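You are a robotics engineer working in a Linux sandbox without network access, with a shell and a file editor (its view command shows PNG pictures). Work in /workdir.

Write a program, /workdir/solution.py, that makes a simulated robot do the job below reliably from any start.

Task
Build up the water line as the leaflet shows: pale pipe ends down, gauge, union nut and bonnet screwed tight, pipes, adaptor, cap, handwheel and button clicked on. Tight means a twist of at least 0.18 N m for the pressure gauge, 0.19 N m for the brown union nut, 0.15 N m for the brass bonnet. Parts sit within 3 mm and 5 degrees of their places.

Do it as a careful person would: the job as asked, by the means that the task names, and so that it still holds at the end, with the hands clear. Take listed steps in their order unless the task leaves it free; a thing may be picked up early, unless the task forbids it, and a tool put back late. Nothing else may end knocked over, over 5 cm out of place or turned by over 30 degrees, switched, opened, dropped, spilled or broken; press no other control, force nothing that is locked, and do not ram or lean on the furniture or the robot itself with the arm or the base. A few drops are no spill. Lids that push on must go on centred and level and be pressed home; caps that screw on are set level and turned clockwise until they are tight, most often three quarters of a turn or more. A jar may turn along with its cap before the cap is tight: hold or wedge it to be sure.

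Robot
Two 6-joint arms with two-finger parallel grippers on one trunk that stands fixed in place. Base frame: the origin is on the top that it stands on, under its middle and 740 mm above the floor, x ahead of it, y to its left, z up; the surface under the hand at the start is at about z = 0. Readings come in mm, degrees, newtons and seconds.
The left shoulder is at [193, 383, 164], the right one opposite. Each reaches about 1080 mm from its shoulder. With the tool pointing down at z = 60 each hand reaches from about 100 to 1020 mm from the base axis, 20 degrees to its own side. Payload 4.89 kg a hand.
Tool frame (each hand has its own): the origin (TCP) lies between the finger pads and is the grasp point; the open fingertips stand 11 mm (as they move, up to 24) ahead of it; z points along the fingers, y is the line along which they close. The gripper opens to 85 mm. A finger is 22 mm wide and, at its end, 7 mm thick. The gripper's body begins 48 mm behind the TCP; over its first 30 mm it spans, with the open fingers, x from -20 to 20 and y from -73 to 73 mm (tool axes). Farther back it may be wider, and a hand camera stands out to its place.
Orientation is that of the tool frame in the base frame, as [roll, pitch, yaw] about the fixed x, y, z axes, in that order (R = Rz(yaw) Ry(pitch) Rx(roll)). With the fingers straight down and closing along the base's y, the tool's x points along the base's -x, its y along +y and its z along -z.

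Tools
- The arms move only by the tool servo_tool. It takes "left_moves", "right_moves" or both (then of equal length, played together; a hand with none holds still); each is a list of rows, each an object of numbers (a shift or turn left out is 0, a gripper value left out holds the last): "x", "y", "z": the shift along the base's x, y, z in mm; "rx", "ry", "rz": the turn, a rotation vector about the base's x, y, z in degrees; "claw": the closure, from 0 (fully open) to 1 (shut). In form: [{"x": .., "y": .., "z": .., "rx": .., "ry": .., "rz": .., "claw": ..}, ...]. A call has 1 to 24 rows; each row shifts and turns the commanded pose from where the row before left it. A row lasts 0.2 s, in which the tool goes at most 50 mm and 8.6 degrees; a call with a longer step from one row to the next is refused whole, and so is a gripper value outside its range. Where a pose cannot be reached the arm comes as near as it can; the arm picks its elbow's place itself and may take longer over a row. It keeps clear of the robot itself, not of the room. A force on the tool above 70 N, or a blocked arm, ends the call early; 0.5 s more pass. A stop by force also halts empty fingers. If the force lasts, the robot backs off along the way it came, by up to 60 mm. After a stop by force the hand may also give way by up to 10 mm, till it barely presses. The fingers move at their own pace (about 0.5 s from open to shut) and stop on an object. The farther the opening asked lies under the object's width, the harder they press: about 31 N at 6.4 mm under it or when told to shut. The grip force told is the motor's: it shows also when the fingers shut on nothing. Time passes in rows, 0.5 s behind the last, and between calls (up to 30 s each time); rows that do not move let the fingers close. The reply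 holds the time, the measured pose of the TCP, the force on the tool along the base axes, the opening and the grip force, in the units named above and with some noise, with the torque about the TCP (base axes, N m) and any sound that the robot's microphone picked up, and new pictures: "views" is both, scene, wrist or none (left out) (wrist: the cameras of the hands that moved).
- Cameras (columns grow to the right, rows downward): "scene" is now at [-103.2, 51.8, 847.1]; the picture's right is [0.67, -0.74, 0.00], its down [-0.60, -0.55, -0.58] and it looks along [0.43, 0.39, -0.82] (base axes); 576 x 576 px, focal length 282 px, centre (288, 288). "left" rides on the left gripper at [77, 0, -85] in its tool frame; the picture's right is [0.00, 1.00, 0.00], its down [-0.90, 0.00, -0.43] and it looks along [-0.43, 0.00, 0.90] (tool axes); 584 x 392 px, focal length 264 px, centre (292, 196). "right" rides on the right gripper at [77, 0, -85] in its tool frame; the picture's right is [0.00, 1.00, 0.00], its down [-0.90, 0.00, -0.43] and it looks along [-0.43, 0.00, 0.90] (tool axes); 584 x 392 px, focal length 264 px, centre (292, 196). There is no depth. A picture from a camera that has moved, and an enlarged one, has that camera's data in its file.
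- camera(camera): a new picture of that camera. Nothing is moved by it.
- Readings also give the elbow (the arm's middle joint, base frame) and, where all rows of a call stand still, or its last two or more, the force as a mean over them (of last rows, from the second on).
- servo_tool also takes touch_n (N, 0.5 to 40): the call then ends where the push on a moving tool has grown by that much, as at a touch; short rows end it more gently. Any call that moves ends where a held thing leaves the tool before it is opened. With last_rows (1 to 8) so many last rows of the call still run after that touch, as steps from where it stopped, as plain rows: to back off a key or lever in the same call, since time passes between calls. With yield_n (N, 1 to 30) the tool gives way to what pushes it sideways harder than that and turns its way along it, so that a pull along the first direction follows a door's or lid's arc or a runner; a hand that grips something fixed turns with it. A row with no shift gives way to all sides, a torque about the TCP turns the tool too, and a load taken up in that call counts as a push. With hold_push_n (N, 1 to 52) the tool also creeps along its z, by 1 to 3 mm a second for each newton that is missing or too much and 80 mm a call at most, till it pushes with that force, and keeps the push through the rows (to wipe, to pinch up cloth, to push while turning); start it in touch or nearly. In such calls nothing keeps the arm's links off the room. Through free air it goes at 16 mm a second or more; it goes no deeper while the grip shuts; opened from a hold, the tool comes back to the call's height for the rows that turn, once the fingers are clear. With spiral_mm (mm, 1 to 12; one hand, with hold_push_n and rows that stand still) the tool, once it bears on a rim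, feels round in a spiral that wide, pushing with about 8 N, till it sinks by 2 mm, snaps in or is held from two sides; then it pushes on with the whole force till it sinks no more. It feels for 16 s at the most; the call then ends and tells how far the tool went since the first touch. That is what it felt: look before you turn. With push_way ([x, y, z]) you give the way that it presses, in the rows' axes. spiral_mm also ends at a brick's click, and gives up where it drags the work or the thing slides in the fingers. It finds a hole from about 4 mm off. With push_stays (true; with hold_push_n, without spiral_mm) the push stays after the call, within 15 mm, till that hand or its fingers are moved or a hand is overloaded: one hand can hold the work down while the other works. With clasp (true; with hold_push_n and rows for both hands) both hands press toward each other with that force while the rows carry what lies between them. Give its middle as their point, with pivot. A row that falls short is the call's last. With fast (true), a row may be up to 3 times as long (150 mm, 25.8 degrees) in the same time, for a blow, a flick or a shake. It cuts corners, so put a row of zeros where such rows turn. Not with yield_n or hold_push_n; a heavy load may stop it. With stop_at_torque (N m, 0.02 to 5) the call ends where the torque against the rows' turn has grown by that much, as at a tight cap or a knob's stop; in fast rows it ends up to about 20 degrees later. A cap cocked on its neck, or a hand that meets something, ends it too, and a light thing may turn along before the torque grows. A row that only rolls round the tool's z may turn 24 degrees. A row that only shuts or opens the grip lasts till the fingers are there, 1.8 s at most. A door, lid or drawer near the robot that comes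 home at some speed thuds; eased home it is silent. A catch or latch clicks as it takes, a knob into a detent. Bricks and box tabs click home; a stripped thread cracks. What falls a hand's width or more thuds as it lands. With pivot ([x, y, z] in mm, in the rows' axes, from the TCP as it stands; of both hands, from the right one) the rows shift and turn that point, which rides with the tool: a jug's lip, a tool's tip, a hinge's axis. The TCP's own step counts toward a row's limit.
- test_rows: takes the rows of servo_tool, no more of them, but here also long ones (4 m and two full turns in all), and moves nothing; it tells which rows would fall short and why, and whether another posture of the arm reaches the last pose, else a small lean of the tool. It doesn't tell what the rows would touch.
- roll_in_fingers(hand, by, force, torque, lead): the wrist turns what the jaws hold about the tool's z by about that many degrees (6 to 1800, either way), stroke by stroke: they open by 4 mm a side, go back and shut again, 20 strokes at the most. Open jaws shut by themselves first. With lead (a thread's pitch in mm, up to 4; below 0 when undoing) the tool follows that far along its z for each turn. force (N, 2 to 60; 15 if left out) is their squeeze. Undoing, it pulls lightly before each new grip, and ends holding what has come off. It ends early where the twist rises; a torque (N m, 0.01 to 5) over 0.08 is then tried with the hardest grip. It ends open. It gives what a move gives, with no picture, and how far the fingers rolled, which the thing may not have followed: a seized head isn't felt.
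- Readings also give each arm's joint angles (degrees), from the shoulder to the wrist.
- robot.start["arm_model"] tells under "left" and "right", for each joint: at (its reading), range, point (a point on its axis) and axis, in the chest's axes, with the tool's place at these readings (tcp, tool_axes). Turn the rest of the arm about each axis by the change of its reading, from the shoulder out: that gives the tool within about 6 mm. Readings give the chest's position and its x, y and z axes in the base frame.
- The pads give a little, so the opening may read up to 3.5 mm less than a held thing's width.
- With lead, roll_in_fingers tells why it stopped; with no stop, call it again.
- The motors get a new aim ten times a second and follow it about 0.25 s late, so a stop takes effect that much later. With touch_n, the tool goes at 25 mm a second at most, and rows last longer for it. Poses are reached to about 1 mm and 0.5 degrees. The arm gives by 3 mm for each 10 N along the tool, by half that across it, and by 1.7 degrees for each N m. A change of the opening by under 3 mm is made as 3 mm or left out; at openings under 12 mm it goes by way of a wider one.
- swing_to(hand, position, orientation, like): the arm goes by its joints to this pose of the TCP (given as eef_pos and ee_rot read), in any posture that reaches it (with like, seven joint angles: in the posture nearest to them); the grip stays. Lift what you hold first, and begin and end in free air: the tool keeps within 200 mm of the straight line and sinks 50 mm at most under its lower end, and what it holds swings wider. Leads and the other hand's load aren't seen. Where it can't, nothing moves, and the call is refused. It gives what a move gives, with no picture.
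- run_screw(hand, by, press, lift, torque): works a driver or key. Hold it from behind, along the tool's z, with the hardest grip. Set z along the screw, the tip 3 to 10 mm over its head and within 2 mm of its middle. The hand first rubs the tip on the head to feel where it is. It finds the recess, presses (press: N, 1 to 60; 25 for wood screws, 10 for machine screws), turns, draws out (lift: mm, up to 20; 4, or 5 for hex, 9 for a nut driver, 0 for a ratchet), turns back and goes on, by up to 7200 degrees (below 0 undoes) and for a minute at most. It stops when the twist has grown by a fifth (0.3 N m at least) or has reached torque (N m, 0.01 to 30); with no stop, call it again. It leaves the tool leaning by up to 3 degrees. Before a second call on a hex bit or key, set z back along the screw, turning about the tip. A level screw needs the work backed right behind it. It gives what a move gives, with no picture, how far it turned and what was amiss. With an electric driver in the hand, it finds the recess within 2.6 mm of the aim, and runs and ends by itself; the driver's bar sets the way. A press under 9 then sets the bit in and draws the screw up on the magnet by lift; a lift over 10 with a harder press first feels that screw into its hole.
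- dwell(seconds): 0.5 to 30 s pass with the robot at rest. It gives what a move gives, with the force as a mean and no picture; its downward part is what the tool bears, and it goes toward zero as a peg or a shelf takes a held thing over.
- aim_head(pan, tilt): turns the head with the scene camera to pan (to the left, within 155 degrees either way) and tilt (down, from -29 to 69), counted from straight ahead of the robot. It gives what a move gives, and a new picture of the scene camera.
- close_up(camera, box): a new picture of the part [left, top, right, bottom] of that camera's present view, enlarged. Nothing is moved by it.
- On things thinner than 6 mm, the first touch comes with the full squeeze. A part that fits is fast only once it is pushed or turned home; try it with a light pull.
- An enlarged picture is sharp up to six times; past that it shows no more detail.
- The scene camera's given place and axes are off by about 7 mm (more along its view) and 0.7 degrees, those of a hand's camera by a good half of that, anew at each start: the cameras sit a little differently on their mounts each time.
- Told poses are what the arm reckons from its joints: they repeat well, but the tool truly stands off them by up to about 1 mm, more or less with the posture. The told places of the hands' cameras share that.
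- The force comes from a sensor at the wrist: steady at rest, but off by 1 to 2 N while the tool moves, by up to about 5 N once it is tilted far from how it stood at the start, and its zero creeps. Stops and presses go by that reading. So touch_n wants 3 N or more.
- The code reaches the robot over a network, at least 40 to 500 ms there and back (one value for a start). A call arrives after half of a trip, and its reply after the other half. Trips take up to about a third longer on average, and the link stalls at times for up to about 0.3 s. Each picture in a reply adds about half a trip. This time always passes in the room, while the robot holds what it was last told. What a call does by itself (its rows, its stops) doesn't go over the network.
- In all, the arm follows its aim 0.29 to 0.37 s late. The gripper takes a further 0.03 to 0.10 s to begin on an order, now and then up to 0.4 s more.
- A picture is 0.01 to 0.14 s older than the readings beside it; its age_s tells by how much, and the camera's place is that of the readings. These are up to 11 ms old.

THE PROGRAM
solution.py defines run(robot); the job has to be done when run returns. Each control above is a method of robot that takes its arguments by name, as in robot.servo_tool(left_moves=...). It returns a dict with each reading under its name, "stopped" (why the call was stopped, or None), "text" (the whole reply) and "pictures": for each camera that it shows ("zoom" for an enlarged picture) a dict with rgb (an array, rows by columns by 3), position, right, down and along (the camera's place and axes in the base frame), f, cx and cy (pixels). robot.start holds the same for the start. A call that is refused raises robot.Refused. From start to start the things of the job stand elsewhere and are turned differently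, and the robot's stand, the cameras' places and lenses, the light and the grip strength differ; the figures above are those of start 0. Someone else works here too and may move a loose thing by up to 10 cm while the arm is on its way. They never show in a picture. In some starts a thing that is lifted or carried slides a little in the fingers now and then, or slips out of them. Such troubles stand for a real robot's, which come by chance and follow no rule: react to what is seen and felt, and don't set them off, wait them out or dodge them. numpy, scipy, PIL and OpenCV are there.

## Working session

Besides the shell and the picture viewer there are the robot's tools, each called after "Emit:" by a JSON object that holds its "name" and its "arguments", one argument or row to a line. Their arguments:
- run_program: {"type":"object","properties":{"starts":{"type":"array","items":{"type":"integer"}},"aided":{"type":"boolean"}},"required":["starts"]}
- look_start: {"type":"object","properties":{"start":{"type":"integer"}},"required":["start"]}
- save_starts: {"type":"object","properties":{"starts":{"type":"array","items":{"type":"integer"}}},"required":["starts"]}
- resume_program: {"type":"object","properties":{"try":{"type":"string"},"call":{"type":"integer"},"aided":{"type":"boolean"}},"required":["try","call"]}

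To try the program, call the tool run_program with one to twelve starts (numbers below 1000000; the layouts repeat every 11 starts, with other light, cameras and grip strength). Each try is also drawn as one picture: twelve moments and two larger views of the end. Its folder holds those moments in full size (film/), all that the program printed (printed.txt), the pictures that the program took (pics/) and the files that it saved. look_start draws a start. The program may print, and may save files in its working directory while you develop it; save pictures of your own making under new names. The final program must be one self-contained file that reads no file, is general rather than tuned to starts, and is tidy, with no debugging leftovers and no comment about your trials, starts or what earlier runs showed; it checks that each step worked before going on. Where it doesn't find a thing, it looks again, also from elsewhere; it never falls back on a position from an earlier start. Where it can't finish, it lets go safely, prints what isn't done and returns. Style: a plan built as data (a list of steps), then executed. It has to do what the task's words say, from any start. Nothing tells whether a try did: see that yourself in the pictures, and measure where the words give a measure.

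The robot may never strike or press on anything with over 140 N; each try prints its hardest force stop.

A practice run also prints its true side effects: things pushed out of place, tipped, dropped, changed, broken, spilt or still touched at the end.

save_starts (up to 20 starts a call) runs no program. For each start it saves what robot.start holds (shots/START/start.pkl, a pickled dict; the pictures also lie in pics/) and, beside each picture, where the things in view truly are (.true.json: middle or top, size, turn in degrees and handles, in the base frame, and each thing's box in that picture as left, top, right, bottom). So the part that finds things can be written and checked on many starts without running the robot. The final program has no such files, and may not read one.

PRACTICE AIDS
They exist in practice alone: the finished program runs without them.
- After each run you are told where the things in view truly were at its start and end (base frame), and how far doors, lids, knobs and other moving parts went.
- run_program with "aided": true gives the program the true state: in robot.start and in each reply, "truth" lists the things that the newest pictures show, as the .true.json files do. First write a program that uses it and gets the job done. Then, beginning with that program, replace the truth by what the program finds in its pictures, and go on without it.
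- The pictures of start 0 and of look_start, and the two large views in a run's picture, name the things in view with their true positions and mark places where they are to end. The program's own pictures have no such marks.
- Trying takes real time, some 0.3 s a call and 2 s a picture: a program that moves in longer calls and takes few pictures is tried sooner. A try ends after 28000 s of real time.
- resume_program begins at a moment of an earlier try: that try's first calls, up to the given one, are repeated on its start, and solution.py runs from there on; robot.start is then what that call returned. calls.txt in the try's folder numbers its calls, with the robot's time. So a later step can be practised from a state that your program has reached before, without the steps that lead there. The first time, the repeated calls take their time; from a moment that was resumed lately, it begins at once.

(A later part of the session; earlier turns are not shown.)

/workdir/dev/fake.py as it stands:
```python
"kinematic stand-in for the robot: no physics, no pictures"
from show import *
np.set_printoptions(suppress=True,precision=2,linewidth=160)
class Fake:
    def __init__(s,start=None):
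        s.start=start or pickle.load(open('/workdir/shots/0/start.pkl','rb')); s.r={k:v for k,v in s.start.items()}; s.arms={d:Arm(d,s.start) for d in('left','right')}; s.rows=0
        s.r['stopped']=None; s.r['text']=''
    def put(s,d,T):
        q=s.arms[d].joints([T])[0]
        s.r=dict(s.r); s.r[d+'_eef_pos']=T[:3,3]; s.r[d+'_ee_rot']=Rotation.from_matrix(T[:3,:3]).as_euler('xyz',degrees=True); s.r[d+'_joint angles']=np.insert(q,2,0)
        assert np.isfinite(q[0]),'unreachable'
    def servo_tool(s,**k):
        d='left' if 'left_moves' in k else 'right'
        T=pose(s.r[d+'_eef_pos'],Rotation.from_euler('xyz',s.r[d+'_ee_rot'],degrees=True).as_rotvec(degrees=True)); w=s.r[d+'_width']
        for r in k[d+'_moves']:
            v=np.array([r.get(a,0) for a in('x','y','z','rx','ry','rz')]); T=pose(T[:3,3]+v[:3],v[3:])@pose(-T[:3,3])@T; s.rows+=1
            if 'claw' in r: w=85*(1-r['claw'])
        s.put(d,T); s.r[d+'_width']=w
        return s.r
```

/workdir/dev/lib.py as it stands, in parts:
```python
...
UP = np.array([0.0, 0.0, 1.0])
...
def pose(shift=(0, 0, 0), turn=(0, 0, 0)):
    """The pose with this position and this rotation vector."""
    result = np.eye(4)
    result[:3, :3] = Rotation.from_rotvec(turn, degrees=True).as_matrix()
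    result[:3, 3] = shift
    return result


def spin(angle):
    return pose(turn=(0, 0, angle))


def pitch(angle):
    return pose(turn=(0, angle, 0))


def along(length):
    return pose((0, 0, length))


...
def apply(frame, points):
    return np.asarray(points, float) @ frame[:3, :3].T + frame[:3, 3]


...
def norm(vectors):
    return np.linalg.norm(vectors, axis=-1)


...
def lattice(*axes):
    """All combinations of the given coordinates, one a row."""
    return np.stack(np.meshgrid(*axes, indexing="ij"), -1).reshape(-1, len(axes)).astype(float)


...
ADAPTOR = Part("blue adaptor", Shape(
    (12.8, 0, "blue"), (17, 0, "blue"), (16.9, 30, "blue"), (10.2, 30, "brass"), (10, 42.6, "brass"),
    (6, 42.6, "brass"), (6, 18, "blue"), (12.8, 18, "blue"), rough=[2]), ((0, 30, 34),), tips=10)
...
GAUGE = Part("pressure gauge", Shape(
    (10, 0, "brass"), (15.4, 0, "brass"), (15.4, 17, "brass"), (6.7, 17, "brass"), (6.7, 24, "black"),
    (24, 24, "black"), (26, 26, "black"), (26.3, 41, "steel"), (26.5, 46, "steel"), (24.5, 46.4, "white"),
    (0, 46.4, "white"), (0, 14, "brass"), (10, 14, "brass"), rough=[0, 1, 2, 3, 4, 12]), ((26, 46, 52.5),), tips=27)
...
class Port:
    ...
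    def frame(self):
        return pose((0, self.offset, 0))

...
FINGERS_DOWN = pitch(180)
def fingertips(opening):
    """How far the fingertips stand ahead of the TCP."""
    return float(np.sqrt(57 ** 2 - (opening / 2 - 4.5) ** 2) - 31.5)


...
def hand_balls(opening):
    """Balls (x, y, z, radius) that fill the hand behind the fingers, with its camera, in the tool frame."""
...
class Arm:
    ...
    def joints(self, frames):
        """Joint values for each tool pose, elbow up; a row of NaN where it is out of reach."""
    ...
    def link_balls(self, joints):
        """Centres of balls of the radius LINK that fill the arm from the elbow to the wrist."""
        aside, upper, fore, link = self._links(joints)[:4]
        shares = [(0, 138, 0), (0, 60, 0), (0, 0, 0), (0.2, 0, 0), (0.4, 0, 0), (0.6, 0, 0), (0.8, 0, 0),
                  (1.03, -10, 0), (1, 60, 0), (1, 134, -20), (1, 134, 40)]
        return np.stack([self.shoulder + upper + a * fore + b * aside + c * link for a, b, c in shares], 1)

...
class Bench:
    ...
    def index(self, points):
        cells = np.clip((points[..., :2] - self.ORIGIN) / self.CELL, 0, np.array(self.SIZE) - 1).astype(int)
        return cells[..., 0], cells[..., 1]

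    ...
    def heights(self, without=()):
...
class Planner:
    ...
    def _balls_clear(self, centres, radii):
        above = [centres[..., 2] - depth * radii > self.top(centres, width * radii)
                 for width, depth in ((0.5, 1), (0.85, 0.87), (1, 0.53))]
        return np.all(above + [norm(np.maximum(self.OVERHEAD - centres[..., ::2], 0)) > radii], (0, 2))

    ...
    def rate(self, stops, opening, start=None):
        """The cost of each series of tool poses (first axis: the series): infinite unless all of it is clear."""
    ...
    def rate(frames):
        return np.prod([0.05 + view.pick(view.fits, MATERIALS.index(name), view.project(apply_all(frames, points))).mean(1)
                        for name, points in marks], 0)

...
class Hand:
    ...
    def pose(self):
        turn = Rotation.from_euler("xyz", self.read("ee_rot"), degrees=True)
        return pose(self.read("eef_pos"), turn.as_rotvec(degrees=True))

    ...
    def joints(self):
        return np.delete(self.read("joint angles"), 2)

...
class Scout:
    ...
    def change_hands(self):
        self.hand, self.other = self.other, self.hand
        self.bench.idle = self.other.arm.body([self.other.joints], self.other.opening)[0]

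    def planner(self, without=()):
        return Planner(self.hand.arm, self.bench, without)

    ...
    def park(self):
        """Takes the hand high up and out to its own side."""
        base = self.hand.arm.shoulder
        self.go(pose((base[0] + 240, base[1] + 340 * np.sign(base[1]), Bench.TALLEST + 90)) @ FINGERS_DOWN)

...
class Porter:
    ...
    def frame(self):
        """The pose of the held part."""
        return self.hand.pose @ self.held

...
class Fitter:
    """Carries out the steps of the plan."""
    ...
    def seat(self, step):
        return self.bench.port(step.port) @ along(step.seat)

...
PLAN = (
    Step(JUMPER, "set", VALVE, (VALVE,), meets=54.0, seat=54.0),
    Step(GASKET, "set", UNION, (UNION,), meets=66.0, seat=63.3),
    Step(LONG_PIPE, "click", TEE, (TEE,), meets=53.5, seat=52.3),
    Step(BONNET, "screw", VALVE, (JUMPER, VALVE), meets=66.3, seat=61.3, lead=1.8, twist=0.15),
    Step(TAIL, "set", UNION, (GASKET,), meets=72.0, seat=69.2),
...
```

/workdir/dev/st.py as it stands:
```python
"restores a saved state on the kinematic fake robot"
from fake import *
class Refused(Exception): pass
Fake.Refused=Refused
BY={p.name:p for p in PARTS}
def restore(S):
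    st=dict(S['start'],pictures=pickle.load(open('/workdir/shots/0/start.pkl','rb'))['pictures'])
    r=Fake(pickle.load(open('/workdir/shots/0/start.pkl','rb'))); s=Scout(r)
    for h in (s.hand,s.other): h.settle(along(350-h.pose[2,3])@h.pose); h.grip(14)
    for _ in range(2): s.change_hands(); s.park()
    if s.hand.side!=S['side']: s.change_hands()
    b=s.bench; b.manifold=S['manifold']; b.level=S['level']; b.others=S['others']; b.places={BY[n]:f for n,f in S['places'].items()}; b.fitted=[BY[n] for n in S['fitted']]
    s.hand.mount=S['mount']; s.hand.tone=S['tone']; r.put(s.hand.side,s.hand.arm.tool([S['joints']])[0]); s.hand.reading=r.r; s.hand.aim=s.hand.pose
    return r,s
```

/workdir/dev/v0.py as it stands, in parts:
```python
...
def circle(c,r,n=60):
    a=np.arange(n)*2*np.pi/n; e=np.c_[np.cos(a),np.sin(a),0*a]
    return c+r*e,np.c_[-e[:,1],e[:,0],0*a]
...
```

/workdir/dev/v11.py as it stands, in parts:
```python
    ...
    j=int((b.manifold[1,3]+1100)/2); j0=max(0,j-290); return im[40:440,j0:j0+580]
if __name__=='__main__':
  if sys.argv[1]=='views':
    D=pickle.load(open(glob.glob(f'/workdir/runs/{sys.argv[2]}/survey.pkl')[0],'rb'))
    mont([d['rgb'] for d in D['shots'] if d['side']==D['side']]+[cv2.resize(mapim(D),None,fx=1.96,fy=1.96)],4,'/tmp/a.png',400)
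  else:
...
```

```bash
cd /workdir/dev; cat > hm.py <<'E'
from st import *
def hmap(b,box=(-150,810,-1100,1100),scale=1.0,pts=(),without=()):
    H=b.heights(without); (i0,j0),(i1,j1)=[b.index(np.array(p,float)) for p in ((box[0],box[2]),(box[1],box[3]))]
    im=cv2.applyColorMap(np.uint8(np.clip(np.sqrt(H.clip(0)/280)*255,0,255)),cv2.COLORMAP_TURBO); im[H<=0]=30
    for p in pts: cv2.circle(im,tuple(int(v) for v in b.index(np.array(p[:2],float))[::-1]),max(1,int(p[3]/2)) if len(p)>3 else 1,(255,255,255),1)
    im=im[i0:i1,j0:j1][::-1,::-1]
    return cv2.resize(im,None,fx=scale,fy=scale,interpolation=cv2.INTER_NEAREST)
def load(run,i=None):
    S=pickle.load(open(f'/workdir/runs/{run}/states.pkl','rb'))
    return S if i is None else restore(S[i])
if __name__=='__main__':
    ims=[hmap(load(r,-1)[1].bench) for r in ('032_start8','032_start0')]
    cv2.imwrite('/tmp/a.png',np.vstack(ims))
E
python3 hm.py; cd ..; awk '$1>=430 && $1<=484' runs/032_start1/moves.txt | cut -c1-200
```

```text
430 907.3 r 16 [1.4, 0.3, 0.9, 0.1, 0.0, 120.2]   -> [344.0, -273.1, 90.1] P [ 4.2  1.8 64.8] F [-0.6, 0.3, 0.5] M 0.02 w 65.5 0.0  
431 909.4 r 1 [0, 0, 0, 0, 0, 0] 0.0  -> [343.2, -275.4, 90.5] P [ 3.3 -0.8 65.2] F [-4.7, -10.1, 2.1] M 0.09 w 52.4 30.5  
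432 915.4 r 16 [-0.0, -0.0, -0.8, -0.0, 0.0, -120.0]  {'stop_at_torque': 0.1} -> [338.0, -277.2, 89.6] P [-3.3 -2.9 64.3] F [-24.4, -15.0, 9.9] M 0.1 w 52.0 32.0  
433 917.0 r 1 [0, 0, 0, 0, 0, 0] 65.0  -> [337.9, -277.3, 89.6] P [-3.4 -3.  64.3] F [-0.2, 0.5, 0.6] M 0.04 w 65.5 0.1  
434 921.1 r 16 [3.6, 2.9, 0.4, 0.5, -0.1, 119.8]   -> [347.3, -270.5, 88.7] P [ 7.3  4.6 63.4] F [-0.4, -0.3, 0.3] M 0.03 w 65.5 0.1  
435 923.0 r 1 [0, 0, 0, 0, 0, 0] 0.0  -> [346.6, -276.3, 90.3] P [ 6.5 -1.8 65. ] F [-8.5, -26.2, 8.8] M 0.2 w 52.0 31.8  
436 924.2 r 2 [0.0, 0.0, -0.0, -0.0, 0.0, -3.0]   -> [346.6, -276.6, 90.3] P [ 6.4 -2.1 65. ] F [-5.7, -24.4, 3.6] M 0.24 w 52.0 31.9  
437 925.5 r 2 [0.0, 0.0, -0.0, -0.0, 0.0, -3.0]   -> [346.4, -277.0, 90.2] P [ 6.2 -2.6 64.9] F [-7.9, -27.0, 6.7] M 0.19 w 52.0 31.5  
438 926.7 r 2 [0.0, 0.0, -0.0, -0.0, 0.0, -3.0]   -> [346.2, -277.4, 90.2] P [ 6.  -3.  64.9] F [-6.3, -25.0, 5.7] M 0.22 w 52.0 31.5  
439 927.9 r 2 [0.0, 0.0, -0.0, -0.0, 0.0, -3.0]   -> [346.2, -277.7, 90.4] P [ 6.  -3.3 65.1] F [-8.7, -29.1, 6.2] M 0.23 w 52.0 32.2  
440 929.1 r 2 [0.0, 0.0, -0.0, 0.0, 0.0, -3.0]   -> [346.1, -278.0, 90.4] P [ 5.8 -3.6 65.1] F [-8.4, -27.0, 6.1] M 0.24 w 52.0 32.1  
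441 930.4 r 2 [0.0, 0.0, -0.0, 0.0, -0.0, -3.0]   -> [345.7, -278.4, 90.3] P [ 5.4 -4.  65. ] F [-9.2, -27.5, 5.8] M 0.27 w 52.0 31.9  
442 931.6 r 2 [0.0, 0.0, -0.0, -0.0, 0.0, -3.0]   -> [345.4, -278.6, 90.3] P [ 5.1 -4.3 65. ] F [-11.9, -30.9, 7.4] M 0.31 w 52.0 32.2  
443 932.8 r 2 [0.0, 0.0, -0.0, -0.0, 0.0, -3.0]   -> [345.3, -278.7, 90.2] P [ 5.  -4.4 64.9] F [-11.1, -31.7, 5.8] M 0.28 w 52.0 31.8  
444 934.0 r 2 [0.0, 0.0, -0.0, 0.0, -0.0, -3.0]   -> [345.0, -278.9, 90.2] P [ 4.8 -4.7 64.9] F [-10.7, -30.2, 5.6] M 0.28 w 52.0 31.4  
445 935.3 r 2 [0.0, 0.0, -0.0, -0.0, 0.0, -3.0]   -> [344.4, -279.0, 90.1] P [ 4.1 -4.9 64.8] F [-14.6, -36.3, 9.0] M 0.24 w 52.4 31.9  
446 936.6 r 2 [0.0, 0.0, -0.0, -0.0, 0.0, -3.0]   -> [344.1, -279.1, 90.0] P [ 3.7 -5.1 64.7] F [-13.0, -33.3, 5.5] M 0.28 w 52.4 31.6  
447 937.8 r 2 [0.0, 0.0, -0.0, 0.0, 0.0, -3.0]   -> [344.0, -279.3, 89.9] P [ 3.6 -5.2 64.6] F [-13.4, -33.1, 7.6] M 0.27 w 52.4 31.5  
448 939.0 r 2 [0.0, 0.0, -0.0, 0.0, 0.0, -3.0]   -> [343.7, -279.3, 89.8] P [ 3.2 -5.3 64.5] F [-16.9, -38.5, 8.9] M 0.21 w 52.4 32.0  
449 940.5 r 2 [0.0, 0.0, -0.0, 0.0, 0.0, -3.0]   -> [343.3, -279.4, 89.9] P [ 2.8 -5.4 64.6] F [-20.0, -34.9, 9.6] M 0.29 w 52.4 32.1  
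450 941.7 r 2 [0.0, 0.0, -0.0, 0.0, 0.0, -3.0]   -> [343.0, -279.4, 89.9] P [ 2.5 -5.4 64.6] F [-18.4, -35.8, 8.0] M 0.21 w 52.4 31.4  
451 942.9 r 2 [0.0, 0.0, -0.0, 0.0, 0.0, -3.0]   -> [342.7, -279.5, 89.9] P [ 2.2 -5.6 64.6] F [-19.6, -36.0, 8.8] M 0.25 w 52.4 31.4  
452 944.1 r 2 [0.0, 0.0, -0.0, 0.0, 0.0, -3.0]   -> [342.5, -279.6, 89.8] P [ 1.9 -5.6 64.5] F [-18.2, -34.9, 7.3] M 0.24 w 52.4 31.7  
453 945.3 r 2 [0.0, 0.0, -0.0, -0.0, 0.0, -3.0]   -> [342.2, -279.5, 89.8] P [ 1.6 -5.5 64.5] F [-23.5, -36.0, 9.4] M 0.27 w 52.4 32.4  
454 946.5 r 2 [0.0, 0.0, -0.0, 0.0, 0.0, -3.0]   -> [341.9, -279.3, 89.7] P [ 1.3 -5.3 64.4] F [-25.3, -37.3, 11.5] M 0.16 w 52.4 31.8  
455 947.8 r 2 [0.0, 0.0, -0.0, 0.0, 0.0, -3.0]   -> [341.6, -279.2, 89.7] P [ 1.  -5.3 64.4] F [-22.7, -35.8, 8.5] M 0.23 w 52.4 31.7  
456 949.0 r 2 [0.0, 0.0, -0.0, 0.0, 0.0, -3.0]   -> [341.2, -279.4, 89.5] P [ 0.5 -5.5 64.2] F [-23.9, -37.1, 9.8] M 0.15 w 52.4 31.9  
457 950.2 r 2 [0.0, 0.0, -0.0, 0.0, 0.0, -3.0]   -> [341.0, -279.4, 89.5] P [ 0.3 -5.4 64.2] F [-23.7, -33.1, 6.4] M 0.2 w 52.4 31.7  
458 951.5 r 2 [0.0, 0.0, -0.0, -0.0, 0.0, -3.0]   -> [340.7, -279.2, 89.4] P [-0.1 -5.3 64.1] F [-25.4, -33.9, 7.4] M 0.2 w 52.4 32.4  
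459 952.7 r 2 [0.0, 0.0, -0.0, -0.0, 0.0, -3.0]   -> [340.3, -278.8, 89.2] P [-0.5 -4.9 63.9] F [-25.3, -33.3, 7.4] M 0.18 w 52.4 31.6  
460 953.9 r 2 [0.0, 0.0, -0.0, 0.0, 0.0, -3.0]   -> [340.1, -278.5, 89.2] P [-0.7 -4.6 63.9] F [-25.6, -33.6, 7.1] M 0.19 w 52.4 31.6  
461 955.1 r 2 [0.0, 0.0, -0.0, -0.0, 0.0, -3.0]   -> [340.1, -278.4, 89.4] P [-0.7 -4.5 64.1] F [-27.7, -31.4, 8.4] M 0.18 w 52.4 31.8  
462 956.5 r 2 [0.0, 0.0, -0.0, 0.0, 0.0, -3.0]   -> [340.2, -276.4, 89.2] P [-0.6 -2.5 63.9] F [-29.1, -25.7, 8.4] M 0.1 w 52.4 31.7  
463 957.7 r 2 [0.0, 0.0, -0.0, 0.0, 0.0, -3.0]   -> [340.1, -276.2, 89.1] P [-0.8 -2.4 63.8] F [-28.9, -26.1, 8.1] M 0.07 w 52.4 31.9  
464 958.9 r 2 [0.0, 0.0, -0.0, 0.0, 0.0, -3.0]   -> [340.1, -276.0, 89.0] P [-0.8 -2.1 63.7] F [-30.5, -21.1, 10.4] M 0.12 w 52.4 32.3  
465 960.2 r 2 [0.0, 0.0, -0.0, 0.0, 0.0, -3.0]   -> [339.8, -275.8, 88.7] P [-1.2 -1.9 63.4] F [-26.5, -19.2, 5.4] M 0.1 w 52.4 31.8  
466 961.4 r 2 [0.0, 0.0, -0.0, 0.0, 0.0, -3.0]   -> [339.8, -275.7, 88.7] P [-1.3 -1.7 63.4] F [-29.2, -20.6, 9.6] M 0.1 w 52.4 32.0  
467 962.6 r 2 [0.0, 0.0, -0.0, -0.0, -0.0, -3.0]   -> [339.8, -275.5, 88.6] P [-1.3 -1.5 63.3] F [-28.8, -20.0, 8.9] M 0.09 w 52.4 31.7  
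468 963.8 r 2 [0.0, 0.0, -0.0, 0.0, -0.0, -3.0]   -> [339.8, -275.3, 88.5] P [-1.3 -1.2 63.2] F [-28.1, -20.2, 7.9] M 0.09 w 52.4 31.6  
469 965.3 r 2 [0.0, 0.0, -0.0, 0.0, 0.0, -3.0]   -> [340.1, -275.2, 88.5] P [-1.  -1.2 63.2] F [-27.9, -20.8, 5.2] M 0.1 w 52.4 31.5  
470 966.5 r 2 [0.0, 0.0, -0.0, 0.0, 0.0, -3.0]   -> [340.2, -275.1, 88.5] P [-1.  -1.1 63.2] F [-26.7, -17.5, 6.6] M 0.06 w 52.4 32.4  
471 967.8 r 2 [0.0, 0.0, -0.0, 0.0, -0.0, -3.0]   -> [340.3, -275.0, 88.5] P [-0.9 -0.9 63.2] F [-26.3, -17.4, 5.9] M 0.08 w 52.4 32.1  
472 969.0 r 2 [0.0, 0.0, -0.0, 0.0, 0.0, -3.0]   -> [340.3, -274.9, 88.4] P [-0.9 -0.8 63.1] F [-24.4, -16.9, 4.3] M 0.09 w 52.4 31.4  
473 970.2 r 2 [0.0, 0.0, -0.0, 0.0, 0.0, -3.0]   -> [340.3, -274.8, 88.4] P [-0.9 -0.7 63.1] F [-24.5, -18.2, 4.8] M 0.03 w 52.0 32.1  
474 971.5 r 2 [0.0, 0.0, -0.0, 0.0, -0.0, -3.0]   -> [340.4, -274.8, 88.3] P [-0.8 -0.6 63. ] F [-25.0, -16.3, 5.4] M 0.08 w 52.0 31.6  
475 973.5 r 1 [0, 0, 0, 0, 0, 0] 65.0  -> [340.4, -274.8, 88.3] P [-0.8 -0.6 63. ] F [-0.1, 0.5, 0.2] M 0.05 w 65.5 0.1  
476 977.4 r 15 [1.1, 0.4, 0.9, 0.5, 0.1, 117.1]   -> [348.6, -270.8, 90.0] P [ 8.3  4.2 64.7] F [-2.4, -2.3, -0.6] M 0.03 w 66.0 1.1  
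477 979.3 r 1 [0, 0, 0, 0, 0, 0] 0.0  -> [348.6, -277.2, 92.3] P [ 8.3 -2.6 67. ] F [-3.5, -27.2, 6.7] M 0.27 w 52.9 31.4  
478 980.5 r 2 [-0.0, 0.0, -0.0, 0.0, 0.0, -3.0]   -> [348.6, -277.6, 92.2] P [ 8.2 -3.2 66.9] F [-3.3, -28.2, 6.4] M 0.3 w 52.9 32.0  
479 981.7 r 2 [-0.0, 0.0, -0.0, 0.0, 0.0, -3.0]   -> [348.5, -278.0, 92.3] P [ 8.2 -3.6 67. ] F [-4.2, -28.2, 7.3] M 0.29 w 52.9 31.3  
480 982.9 r 2 [-0.0, 0.0, -0.0, 0.0, 0.0, -3.0]   -> [348.3, -278.4, 92.3] P [ 8.1 -4.1 67. ] F [-3.2, -33.2, 6.8] M 0.32 w 52.9 31.5  
481 984.1 r 2 [-0.0, 0.0, -0.0, 0.0, 0.0, -3.0]   -> [347.9, -278.9, 92.1] P [ 7.6 -4.6 66.8] F [-3.1, -32.0, 7.3] M 0.36 w 52.9 31.0  
482 985.4 r 2 [-0.0, 0.0, -0.0, 0.0, 0.0, -3.0]   -> [347.7, -279.3, 92.1] P [ 7.4 -5.  66.8] F [-5.3, -34.5, 7.7] M 0.36 w 52.9 31.2  
483 986.6 r 2 [0.0, 0.0, -0.0, 0.0, 0.0, -3.0]   -> [347.5, -279.7, 91.9] P [ 7.2 -5.5 66.6] F [-5.5, -34.9, 6.7] M 0.38 w 52.9 31.8  
484 988.7 r 1 [0, 0, 0, 0, 0, 0] 65.0  -> [347.4, -279.8, 91.9] P [ 7.1 -5.6 66.6] F [-0.5, 0.6, 0.5] M 0.03 w 65.5 0.1  
```

View /tmp/a.png

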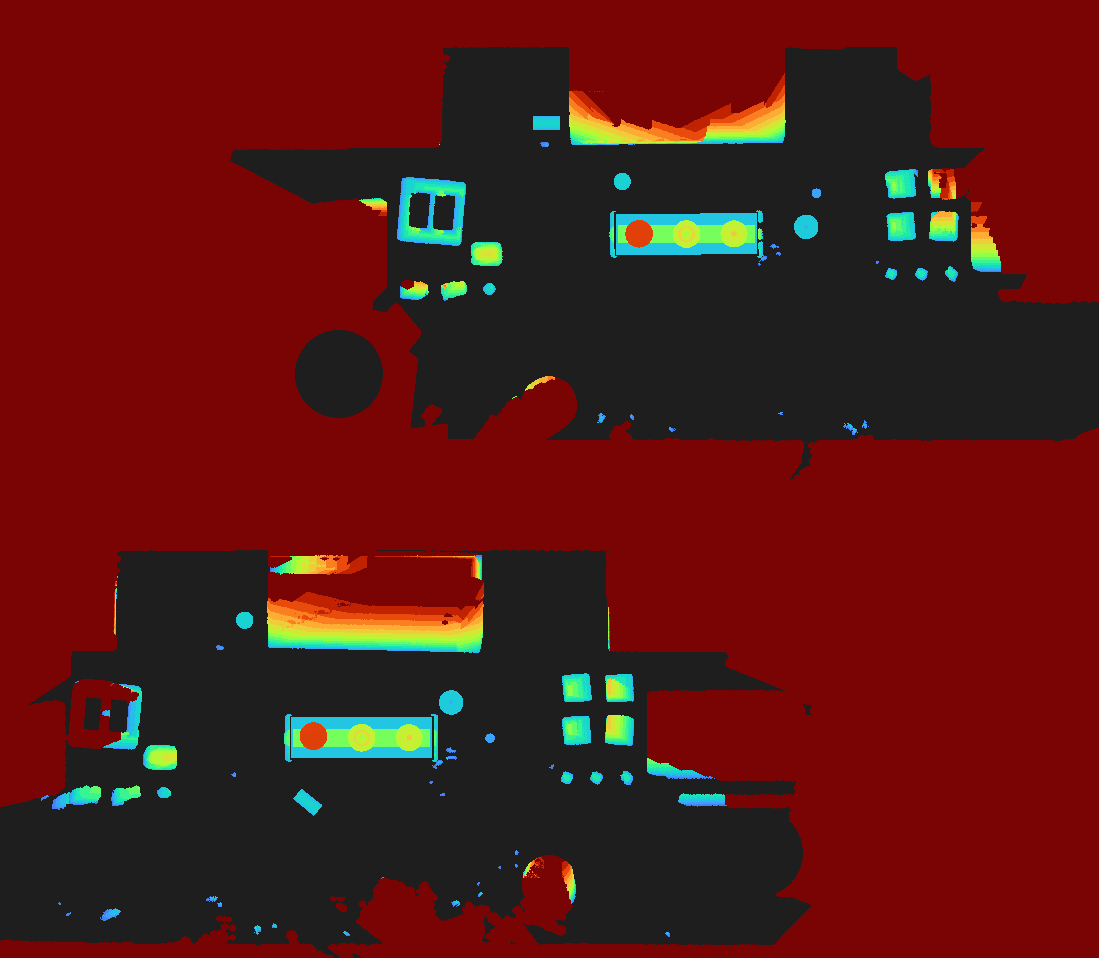

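```bash
cd /workdir; awk '$1>=408 && $1<=434' runs/032_start1/moves.txt | cut -c1-200; echo; grep -E "stop_at_torque" runs/032_start8/moves.txt | cut -d' ' -f1,13- | cut -c1-150
```

```text
409 843.7 r 2 [-0.2, 0.7, -10.1, 0.2, 0.1, -0.0]   -> [390.3, -498.6, 90.7] P  F [-0.6, 0.1, 0.9] M 0.04 w 65.5 0.1  
410 847.4 r 14 [0.6, -0.3, -64.8, 0.2, 0.1, -0.0]  {'touch_n': 7} -> [391.0, -498.3, 25.3] P  F [-0.7, 0.0, 0.5] M 0.03 w 65.5 0.0  
411 849.3 r 1 [0, 0, 0, 0, 0, 0] 0.0  -> [391.0, -498.4, 25.5] P  F [-0.7, 0.3, 0.7] M 0.04 w 53.6 32.2  
412 850.8 r 3 [0.0, 0.0, 10.0, 0.0, 0.0, 0.0]   -> [390.9, -498.2, 35.3] P [  50.  -223.9    9.8] F [-0.7, 0.4, 0.0] M 0.04 w 53.6 30.8  
413 852.8 r 6 [0.0, 0.0, 50.0, 0.0, 0.0, 0.0]   -> [391.0, -498.3, 85.7] P [  50.1 -224.    60.2] F [-0.3, 0.2, -0.3] M 0.02 w 53.6 32.2  
414 856.5 r 14 [-50.8, 223.8, 104.0, -0.0, -0.0, 45.1]   -> [339.7, -275.0, 189.5] P [ -0.7  -0.4 164. ] F [-0.2, 0.1, 0.3] M 0.03 w 53.6 31.4  
417 860.6 r 12 [0.4, 0.0, -54.0, -0.4, -0.9, 0.1]  {'touch_n': 5} -> [340.0, -275.1, 135.5] P [  0.4  -0.7 110.2] F [-0.4, 0.1, 0.6] M 0.05 w 53.6 31.5  
418 866.3 r 24 [0.1, 0.1, -23.5, 0.2, 0.5, 0.2]  {'touch_n': 4} -> [340.2, -274.9, 112.0] P [ 0.5 -0.4 86.7] F [-0.5, -0.1, 0.3] M 0.05 w 53.6 31.9  
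419 871.3 r 24 [0.0, 0.0, -22.0, 0.0, 0.0, 0.0]  {'touch_n': 4} -> [339.6, -274.8, 93.2] P [-0.2 -0.3 67.9] F [-0.9, 0.7, 0.9] M 0.03 w 53.1 32.0 STOP 
420 875.3 r 14 [1.4, 0.2, -0.7, 0.0, -0.0, -105.0]  {'stop_at_torque': 0.1} -> [340.2, -274.8, 92.4] P [-1.  -0.5 67.1] F [-5.0, -0.1, 1.3] M 0.08 w 53.1 31.8  
421 877.0 r 1 [0, 0, 0, 0, 0, 0] 65.0  -> [340.2, -274.8, 92.4] P [-1.  -0.5 67.1] F [-0.4, 0.0, 0.5] M 0.04 w 65.5 0.1  
422 881.0 r 16 [-0.3, -0.2, 0.1, 0.1, 0.1, 120.3]   -> [341.6, -274.5, 92.4] P [ 1.7  0.2 67.1] F [-0.7, 0.4, 0.6] M 0.04 w 65.5 0.1  
423 882.9 r 1 [0, 0, 0, 0, 0, 0] 0.0  -> [341.7, -275.5, 92.4] P [ 1.8 -0.9 67.1] F [-1.7, -0.4, 3.6] M 0.06 w 53.1 31.2  
424 887.6 r 16 [-0.0, -0.0, -0.8, -0.0, 0.0, -120.0]  {'stop_at_torque': 0.1} -> [339.1, -276.1, 91.7] P [-2.2 -1.7 66.4] F [-10.4, -7.9, 6.0] M 0.07 w 53.1 31.0  
425 889.2 r 1 [0, 0, 0, 0, 0, 0] 65.0  -> [339.1, -276.1, 91.7] P [-2.2 -1.7 66.4] F [-0.6, -0.1, 0.2] M 0.03 w 65.1 0.0  
426 893.2 r 16 [1.1, 1.1, -0.1, 0.3, -0.5, 119.5]   -> [342.7, -273.3, 90.0] P [ 2.9  1.5 64.7] F [-0.7, 0.2, 0.3] M 0.03 w 65.5 0.0  
427 895.2 r 1 [0, 0, 0, 0, 0, 0] 0.0  -> [342.3, -275.5, 90.3] P [ 2.4 -0.9 65. ] F [-2.8, -6.6, 1.0] M 0.04 w 53.1 30.7  
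428 901.6 r 16 [-0.0, -0.0, -0.8, -0.0, 0.0, -120.0]  {'stop_at_torque': 0.1} -> [340.1, -274.6, 89.9] P [-1.1 -0.4 64.6] F [-11.0, -7.8, 6.1] M 0.05 w 52.4 28.6  
429 903.2 r 1 [0, 0, 0, 0, 0, 0] 65.0  -> [340.1, -274.7, 89.9] P [-1.1 -0.4 64.6] F [-0.6, 0.4, 0.3] M 0.02 w 65.5 0.0  
430 907.3 r 16 [1.4, 0.3, 0.9, 0.1, 0.0, 120.2]   -> [344.0, -273.1, 90.1] P [ 4.2  1.8 64.8] F [-0.6, 0.3, 0.5] M 0.02 w 65.5 0.0  
431 909.4 r 1 [0, 0, 0, 0, 0, 0] 0.0  -> [343.2, -275.4, 90.5] P [ 3.3 -0.8 65.2] F [-4.7, -10.1, 2.1] M 0.09 w 52.4 30.5  
432 915.4 r 16 [-0.0, -0.0, -0.8, -0.0, 0.0, -120.0]  {'stop_at_torque': 0.1} -> [338.0, -277.2, 89.6] P [-3.3 -2.9 64.3] F [-24.4, -15.0, 9.9] M 0.1 w 52.0 32.0  
433 917.0 r 1 [0, 0, 0, 0, 0, 0] 65.0  -> [337.9, -277.3, 89.6] P [-3.4 -3.  64.3] F [-0.2, 0.5, 0.6] M 0.04 w 65.5 0.1  
434 921.1 r 16 [3.6, 2.9, 0.4, 0.5, -0.1, 119.8]   -> [347.3, -270.5, 88.7] P [ 7.3  4.6 63.4] F [-0.4, -0.3, 0.3] M 0.03 w 65.5 0.1  

237 0.1} -> [339.9, -369.6, 101.9] P [ -0.7 -95.3  66.7] F [-3.6, -3.2, -1.7] M 0.01 w 26.8 23.7  
241 0.1} -> [338.8, -370.3, 101.7] P [ -1.8 -96.   66.5] F [-4.6, -4.8, 0.6] M 0.04 w 26.8 23.1  
245 0.1} -> [337.9, -370.7, 101.7] P [ -2.9 -96.5  66.5] F [-16.0, -9.2, 0.8] M 0.03 w 26.8 23.7  
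249 0.1} -> [338.8, -370.1, 100.9] P [ -1.9 -96.1  65.7] F [-19.3, -11.0, 5.0] M 0.03 w 26.8 23.7  
253 0.1} -> [339.9, -369.5, 99.8] P [ -0.6 -95.   64.6] F [-18.5, -7.8, 2.7] M 0.04 w 26.8 23.7  
257 0.1} -> [346.8, -375.5, 102.1] P [   6.7 -101.2   66.9] F [-0.9, -1.3, 0.4] M -0.01 w 26.8 23.8 STOP ['stopped in row 3 (right hand): the torque g
292 0.1} -> [332.3, -374.3, 101.4] P [ -8.7 -99.7  66.2] F [-10.5, -9.6, -0.1] M 0.01 w 26.8 23.9  
296 0.1} -> [340.1, -369.7, 99.2] P [ -0.8 -95.2  64. ] F [-21.6, -9.2, 5.3] M 0.06 w 26.8 23.9  
317 0.1} -> [341.0, -369.0, 96.9] P [  0.2 -94.6  61.7] F [-22.3, -6.4, 3.5] M 0.05 w 26.8 23.6  
321 0.1} -> [340.8, -369.2, 97.6] P [  0.4 -94.7  62.4] F [-19.8, -2.8, -0.2] M 0.02 w 26.8 24.0  
325 0.1} -> [347.9, -376.8, 100.2] P [   7.9 -102.3   65. ] F [-1.2, -0.2, 0.9] M 0.02 w 26.8 23.8 STOP ['stopped in row 3 (right hand): the torque gr
364 0.1} -> [340.9, -368.4, 96.3] P [  0.1 -94.1  61.1] F [-0.9, 0.9, 1.1] M -0.22 w 26.8 23.7 STOP ['stopped in row 14 (right hand): the torque grew 
548 0.1} -> [339.6, -275.1, 93.9] P [ 0.1 -0.2 67.3] F [-0.1, 0.3, 0.4] M 0.02 w 53.6 23.9  
552 0.1} -> [339.5, -274.8, 93.1] P [-0.  -0.1 66.5] F [-1.0, 0.1, 2.8] M 0.06 w 53.6 23.8  
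611 0.1} -> [339.5, -275.1, 91.8] P [-0.1 -0.2 65.2] F [-0.6, 0.4, -0.5] M 0.03 w 53.6 23.8  
615 0.1} -> [339.5, -275.1, 90.7] P [-0.  -0.3 64.1] F [-1.6, 0.2, 2.4] M 0.06 w 54.0 23.6  
619 0.1} -> [339.7, -274.5, 89.7] P [ 0.2  0.3 63.1] F [1.5, 1.9, 2.0] M 0.03 w 53.6 23.2  
623 0.1} -> [339.8, -274.6, 89.5] P [ 0.3  0.2 62.9] F [-2.2, 0.4, 3.3] M 0.02 w 53.6 24.0  
627 0.1} -> [339.7, -274.8, 87.9] P [ 0.1  0.  61.3] F [-2.5, 0.6, 3.4] M 0.05 w 53.6 24.1  
640 0.1} -> [339.5, -274.9, 87.7] P [-0.1 -0.  61.1] F [-2.0, -0.1, 2.3] M 0.04 w 53.6 23.4  
644 0.1} -> [339.6, -275.0, 86.7] P [ 0.   0.  60.1] F [-1.3, 0.9, -0.3] M -0.19 w 53.6 23.7 STOP ['stopped in row 13 (right hand): the torque grew by
689 0.1} -> [339.7, -180.2, 207.2] P [  0.4  94.7 158.7] F [-2.5, -0.5, -2.8] M 0.0 w 52.4 23.6  
693 0.1} -> [339.3, -180.0, 206.9] P [  0.1  94.7 158.4] F [-0.7, 0.6, -2.2] M 0.02 w 52.4 23.0  
697 0.1} -> [339.9, -180.1, 206.2] P [  0.7  94.7 157.7] F [-1.0, -0.1, 1.1] M -0.02 w 52.4 23.9  
701 0.1} -> [339.5, -179.9, 205.9] P [  0.1  94.8 157.4] F [-1.2, 0.0, -0.2] M 0.0 w 52.4 23.8  
705 0.1} -> [339.5, -180.1, 204.5] P [  0.3  94.7 156. ] F [-0.9, 1.2, 0.1] M 0.0 w 52.0 23.7  
709 0.1} -> [340.0, -179.6, 204.1] P [  0.8  95.3 155.6] F [-0.7, 1.2, 0.3] M -0.01 w 52.4 23.7  
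713 0.1} -> [339.6, -179.8, 203.9] P [  0.5  95.2 155.4] F [-0.8, 0.7, 0.1] M 0.0 w 52.4 23.6  
717 0.1} -> [339.5, -179.9, 202.8] P [  0.5  95.  154.3] F [-1.2, 0.6, 0.6] M 0.01 w 52.0 23.5  
721 0.1} -> [339.8, -179.9, 202.2] P [  0.5  94.7 153.7] F [-1.4, 1.0, 0.6] M 0.03 w 52.4 24.0  
733 0.1} -> [339.7, -180.4, 201.5] P [  0.2  94.9 153. ] F [-1.4, -0.2, 0.4] M -0.06 w 52.4 23.5 STOP ['stopped in row 10 (right hand): the torque gre
751 0.1} -> [340.5, -180.4, 201.6] P [  0.2  94.8 153.5] F [-1.2, 0.0, 0.7] M -0.07 w 52.0 23.6 STOP ['stopped in row 2 (right hand): the torque grew 
767 0.1} -> [340.7, -180.2, 202.7] P [  0.3  95.2 153.8] F [-0.8, 0.4, 0.8] M -0.07 w 52.4 23.6 STOP ['stopped in row 2 (right hand): the torque grew 
783 0.1} -> [341.2, -180.3, 202.9] P [  0.5  95.  153.6] F [-1.0, 0.0, 0.7] M -0.05 w 52.4 23.8 STOP ['stopped in row 2 (right hand): the torque grew 
800 0.1} -> [341.2, -179.4, 201.9] P [  0.5  95.  154. ] F [-1.1, 0.8, 0.5] M -0.09 w 52.4 23.9 STOP ['stopped in row 2 (right hand): the torque grew 
817 0.1} -> [340.9, -179.4, 202.3] P [  0.8  95.3 153.7] F [-0.3, 0.0, 0.7] M -0.06 w 52.0 23.9 STOP ['stopped in row 2 (right hand): the torque grew 
833 0.1} -> [340.6, -180.2, 201.8] P [  0.8  95.1 153.6] F [-0.6, 0.4, -0.2] M -0.08 w 52.0 23.6 STOP ['stopped in row 2 (right hand): the torque grew
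849 0.1} -> [340.9, -180.1, 202.8] P [  0.5  94.7 153.5] F [-0.9, 0.4, -0.3] M -0.08 w 52.4 24.2 STOP ['stopped in row 2 (right hand): the torque grew
```

```bash
cd /workdir/dev; cat > f4.py <<'E'
from hm import *
for run in ('032_start0','032_start8'):
    r,s=load(run,-1); f=Fitter(s); b=s.bench; step=PLAN[9]; b.places[GAUGE]=f.seat(step); s.park(); s.change_hands()
    hand=s.hand; low,high,width=ADAPTOR.bands[0]
    column = [part for part, frame in b.places.items() if norm(frame[:2, 3] - f.seat(step)[:2, 3]) < 6]
    middle = pose(apply(b.places[ADAPTOR], 12 * UP)); L=lattice(np.arange(0, 360, 5), [-1, 1], [52,60, 67, 75, 82, 90])
    tools = np.array([middle @ spin(heading) @ FINGERS_DOWN @ pitch(side * angle) @ along(11 - fingertips(width)) for heading, side, angle in L])
    P=s.planner(column); keep=b.others; b.others=0*keep; P0=s.planner(column); b.others=keep
    stops = tools[:, None] @ np.array([along(-back) for back in (0, 30, 60)])
    c0=P0.rate(stops,46); c=P.rate(stops,46); J=hand.arm.joints(tools)
    print(run,np.isfinite(c0).sum(),np.isfinite(c).sum())
    for i in np.flatnonzero(np.isfinite(c0))[::max(1,np.isfinite(c0).sum()//14)]:
        B=hand.arm.link_balls(J[[i]])[0]; bad=[k for k in range(len(B)) if not P._balls_clear(B[None,k:k+1],np.array(74))[0]]
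        H=hand_balls(46); Hc=apply(tools[i],H[:,:3]); hb=[k for k in range(len(H)) if not P._balls_clear(Hc[None,k:k+1],H[k:k+1,3]+2)[0]]
        print(L[i],tools[i][:3,2].round(2),c0[i].round(),c[i],[(k,*B[k].round().astype(int).tolist()) for k in bad][:4],[Hc[k].round().astype(int).tolist() for k in hb][:2])
E
python3 f4.py
```

```text
032_start0 16 0
[140.  -1.  60.] [-0.66  0.56 -0.5 ] 75.0 inf [(7, 521, 170, 246), (8, 458, 204, 250)] []
[140.  -1.  67.] [-0.71  0.59 -0.39] 47.0 inf [(7, 529, 160, 218), (8, 467, 195, 223)] []
[145.  -1.  52.] [-0.65  0.45 -0.62] 32.0 inf [(7, 520, 198, 287), (8, 456, 230, 290)] []
[145.  -1.  60.] [-0.71  0.5  -0.5 ] 40.0 inf [(7, 533, 185, 262), (8, 470, 219, 265)] []
[145.  -1.  67.] [-0.75  0.53 -0.39] 30.0 inf [(6, 480, 115, 265), (7, 542, 177, 240), (8, 480, 211, 243)] [[500, 323, 239]]
[150.  -1.  52.] [-0.68  0.39 -0.62] 15.0 inf [(6, 469, 147, 308), (7, 530, 214, 299), (8, 466, 245, 300)] []
[150.  -1.  60.] [-0.75  0.43 -0.5 ] 22.0 inf [(6, 483, 138, 290), (7, 545, 204, 277), (8, 482, 237, 279)] [[499, 349, 270]]
[150.  -1.  67.] [-0.8   0.46 -0.39] 29.0 inf [(6, 493, 134, 274), (7, 556, 198, 260), (8, 494, 232, 261)] [[494, 352, 230], [512, 342, 239]]
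[320.   1.  60.] [-0.66  0.56 -0.5 ] 75.0 inf [(7, 521, 170, 246), (8, 458, 204, 250)] []
[320.   1.  67.] [-0.71  0.59 -0.39] 47.0 inf [(7, 529, 160, 218), (8, 467, 195, 223)] []
[325.   1.  52.] [-0.65  0.45 -0.62] 32.0 inf [(7, 520, 198, 287), (8, 456, 230, 290)] []
[325.   1.  60.] [-0.71  0.5  -0.5 ] 40.0 inf [(7, 533, 185, 262), (8, 470, 219, 265)] []
[325.   1.  67.] [-0.75  0.53 -0.39] 30.0 inf [(6, 480, 115, 265), (7, 542, 177, 240), (8, 480, 211, 243)] [[500, 323, 239]]
[330.   1.  52.] [-0.68  0.39 -0.62] 15.0 inf [(6, 469, 147, 308), (7, 530, 214, 299), (8, 466, 245, 300)] []
[330.   1.  60.] [-0.75  0.43 -0.5 ] 22.0 inf [(6, 483, 138, 290), (7, 545, 204, 277), (8, 482, 237, 279)] [[499, 349, 270]]
[330.   1.  67.] [-0.8   0.46 -0.39] 29.0 inf [(6, 493, 134, 274), (7, 556, 198, 260), (8, 494, 232, 261)] [[494, 352, 230], [512, 342, 239]]
032_start8 304 23
[ 0. -1. 52.] [ 0.79  0.   -0.62] 4.0 inf [(9, 101, -77, 240)] []
[10.  1. 67.] [-0.91 -0.16 -0.39] 0.0 inf [(7, 625, 1, 312), (8, 574, -48, 316), (9, 520, -100, 333), (10, 546, -120, 282)] [[510, -150, 205], [542, -144, 219]]
[25.  1. 82.] [-0.9  -0.42 -0.14] 12.0 inf [(8, 588, 3, 264), (9, 543, -56, 283), (10, 556, -65, 225)] [[509, -101, 158], [540, -87, 162]]
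[45.  1. 60.] [-0.61 -0.61 -0.5 ] 13.0 inf [(7, 503, 143, 285)] []
[80.  1. 52.] [-0.14 -0.78 -0.62] 2.0 10.127944997090609 [] []
[105.   1.  60.] [ 0.22 -0.84 -0.5 ] 0.0 inf [(5, 284, 214, 319), (7, 342, 174, 166), (8, 291, 126, 176)] []
[160.   1.  52.] [ 0.74 -0.27 -0.62] 0.0 inf [(9, 114, -29, 209)] []
[180.  -1.  60.] [-0.87  0.   -0.5 ] 0.0 inf [(7, 616, -38, 336), (8, 562, -84, 339), (10, 533, -157, 307)] [[503, -180, 225], [533, -180, 243]]
[195.  -1.  52.] [-0.76 -0.2  -0.62] 0.0 inf [(10, 497, -98, 325)] [[510, -134, 269], [534, -128, 288]]
[215.  -1.  60.] [-0.71 -0.5  -0.5 ] 9.0 33.98915841398385 [] []
[240.  -1.  67.] [-0.46 -0.8  -0.39] 22.0 inf [(7, 452, 195, 217)] []
[270.  -1.  75.] [-0.   -0.97 -0.26] 14.0 inf [(7, 388, 208, 96), (8, 346, 152, 107), (9, 297, 96, 89), (10, 318, 81, 143)] []
[300.  -1.  52.] [ 0.39 -0.68 -0.62] 0.0 inf [] []
[325.  -1.  60.] [ 0.71 -0.5  -0.5 ] 0.0 inf [(9, 128, 5, 158)] []
[350.  -1.  75.] [ 0.95 -0.17 -0.26] 44.0 inf [(9, 79, -80, 93)] []
```

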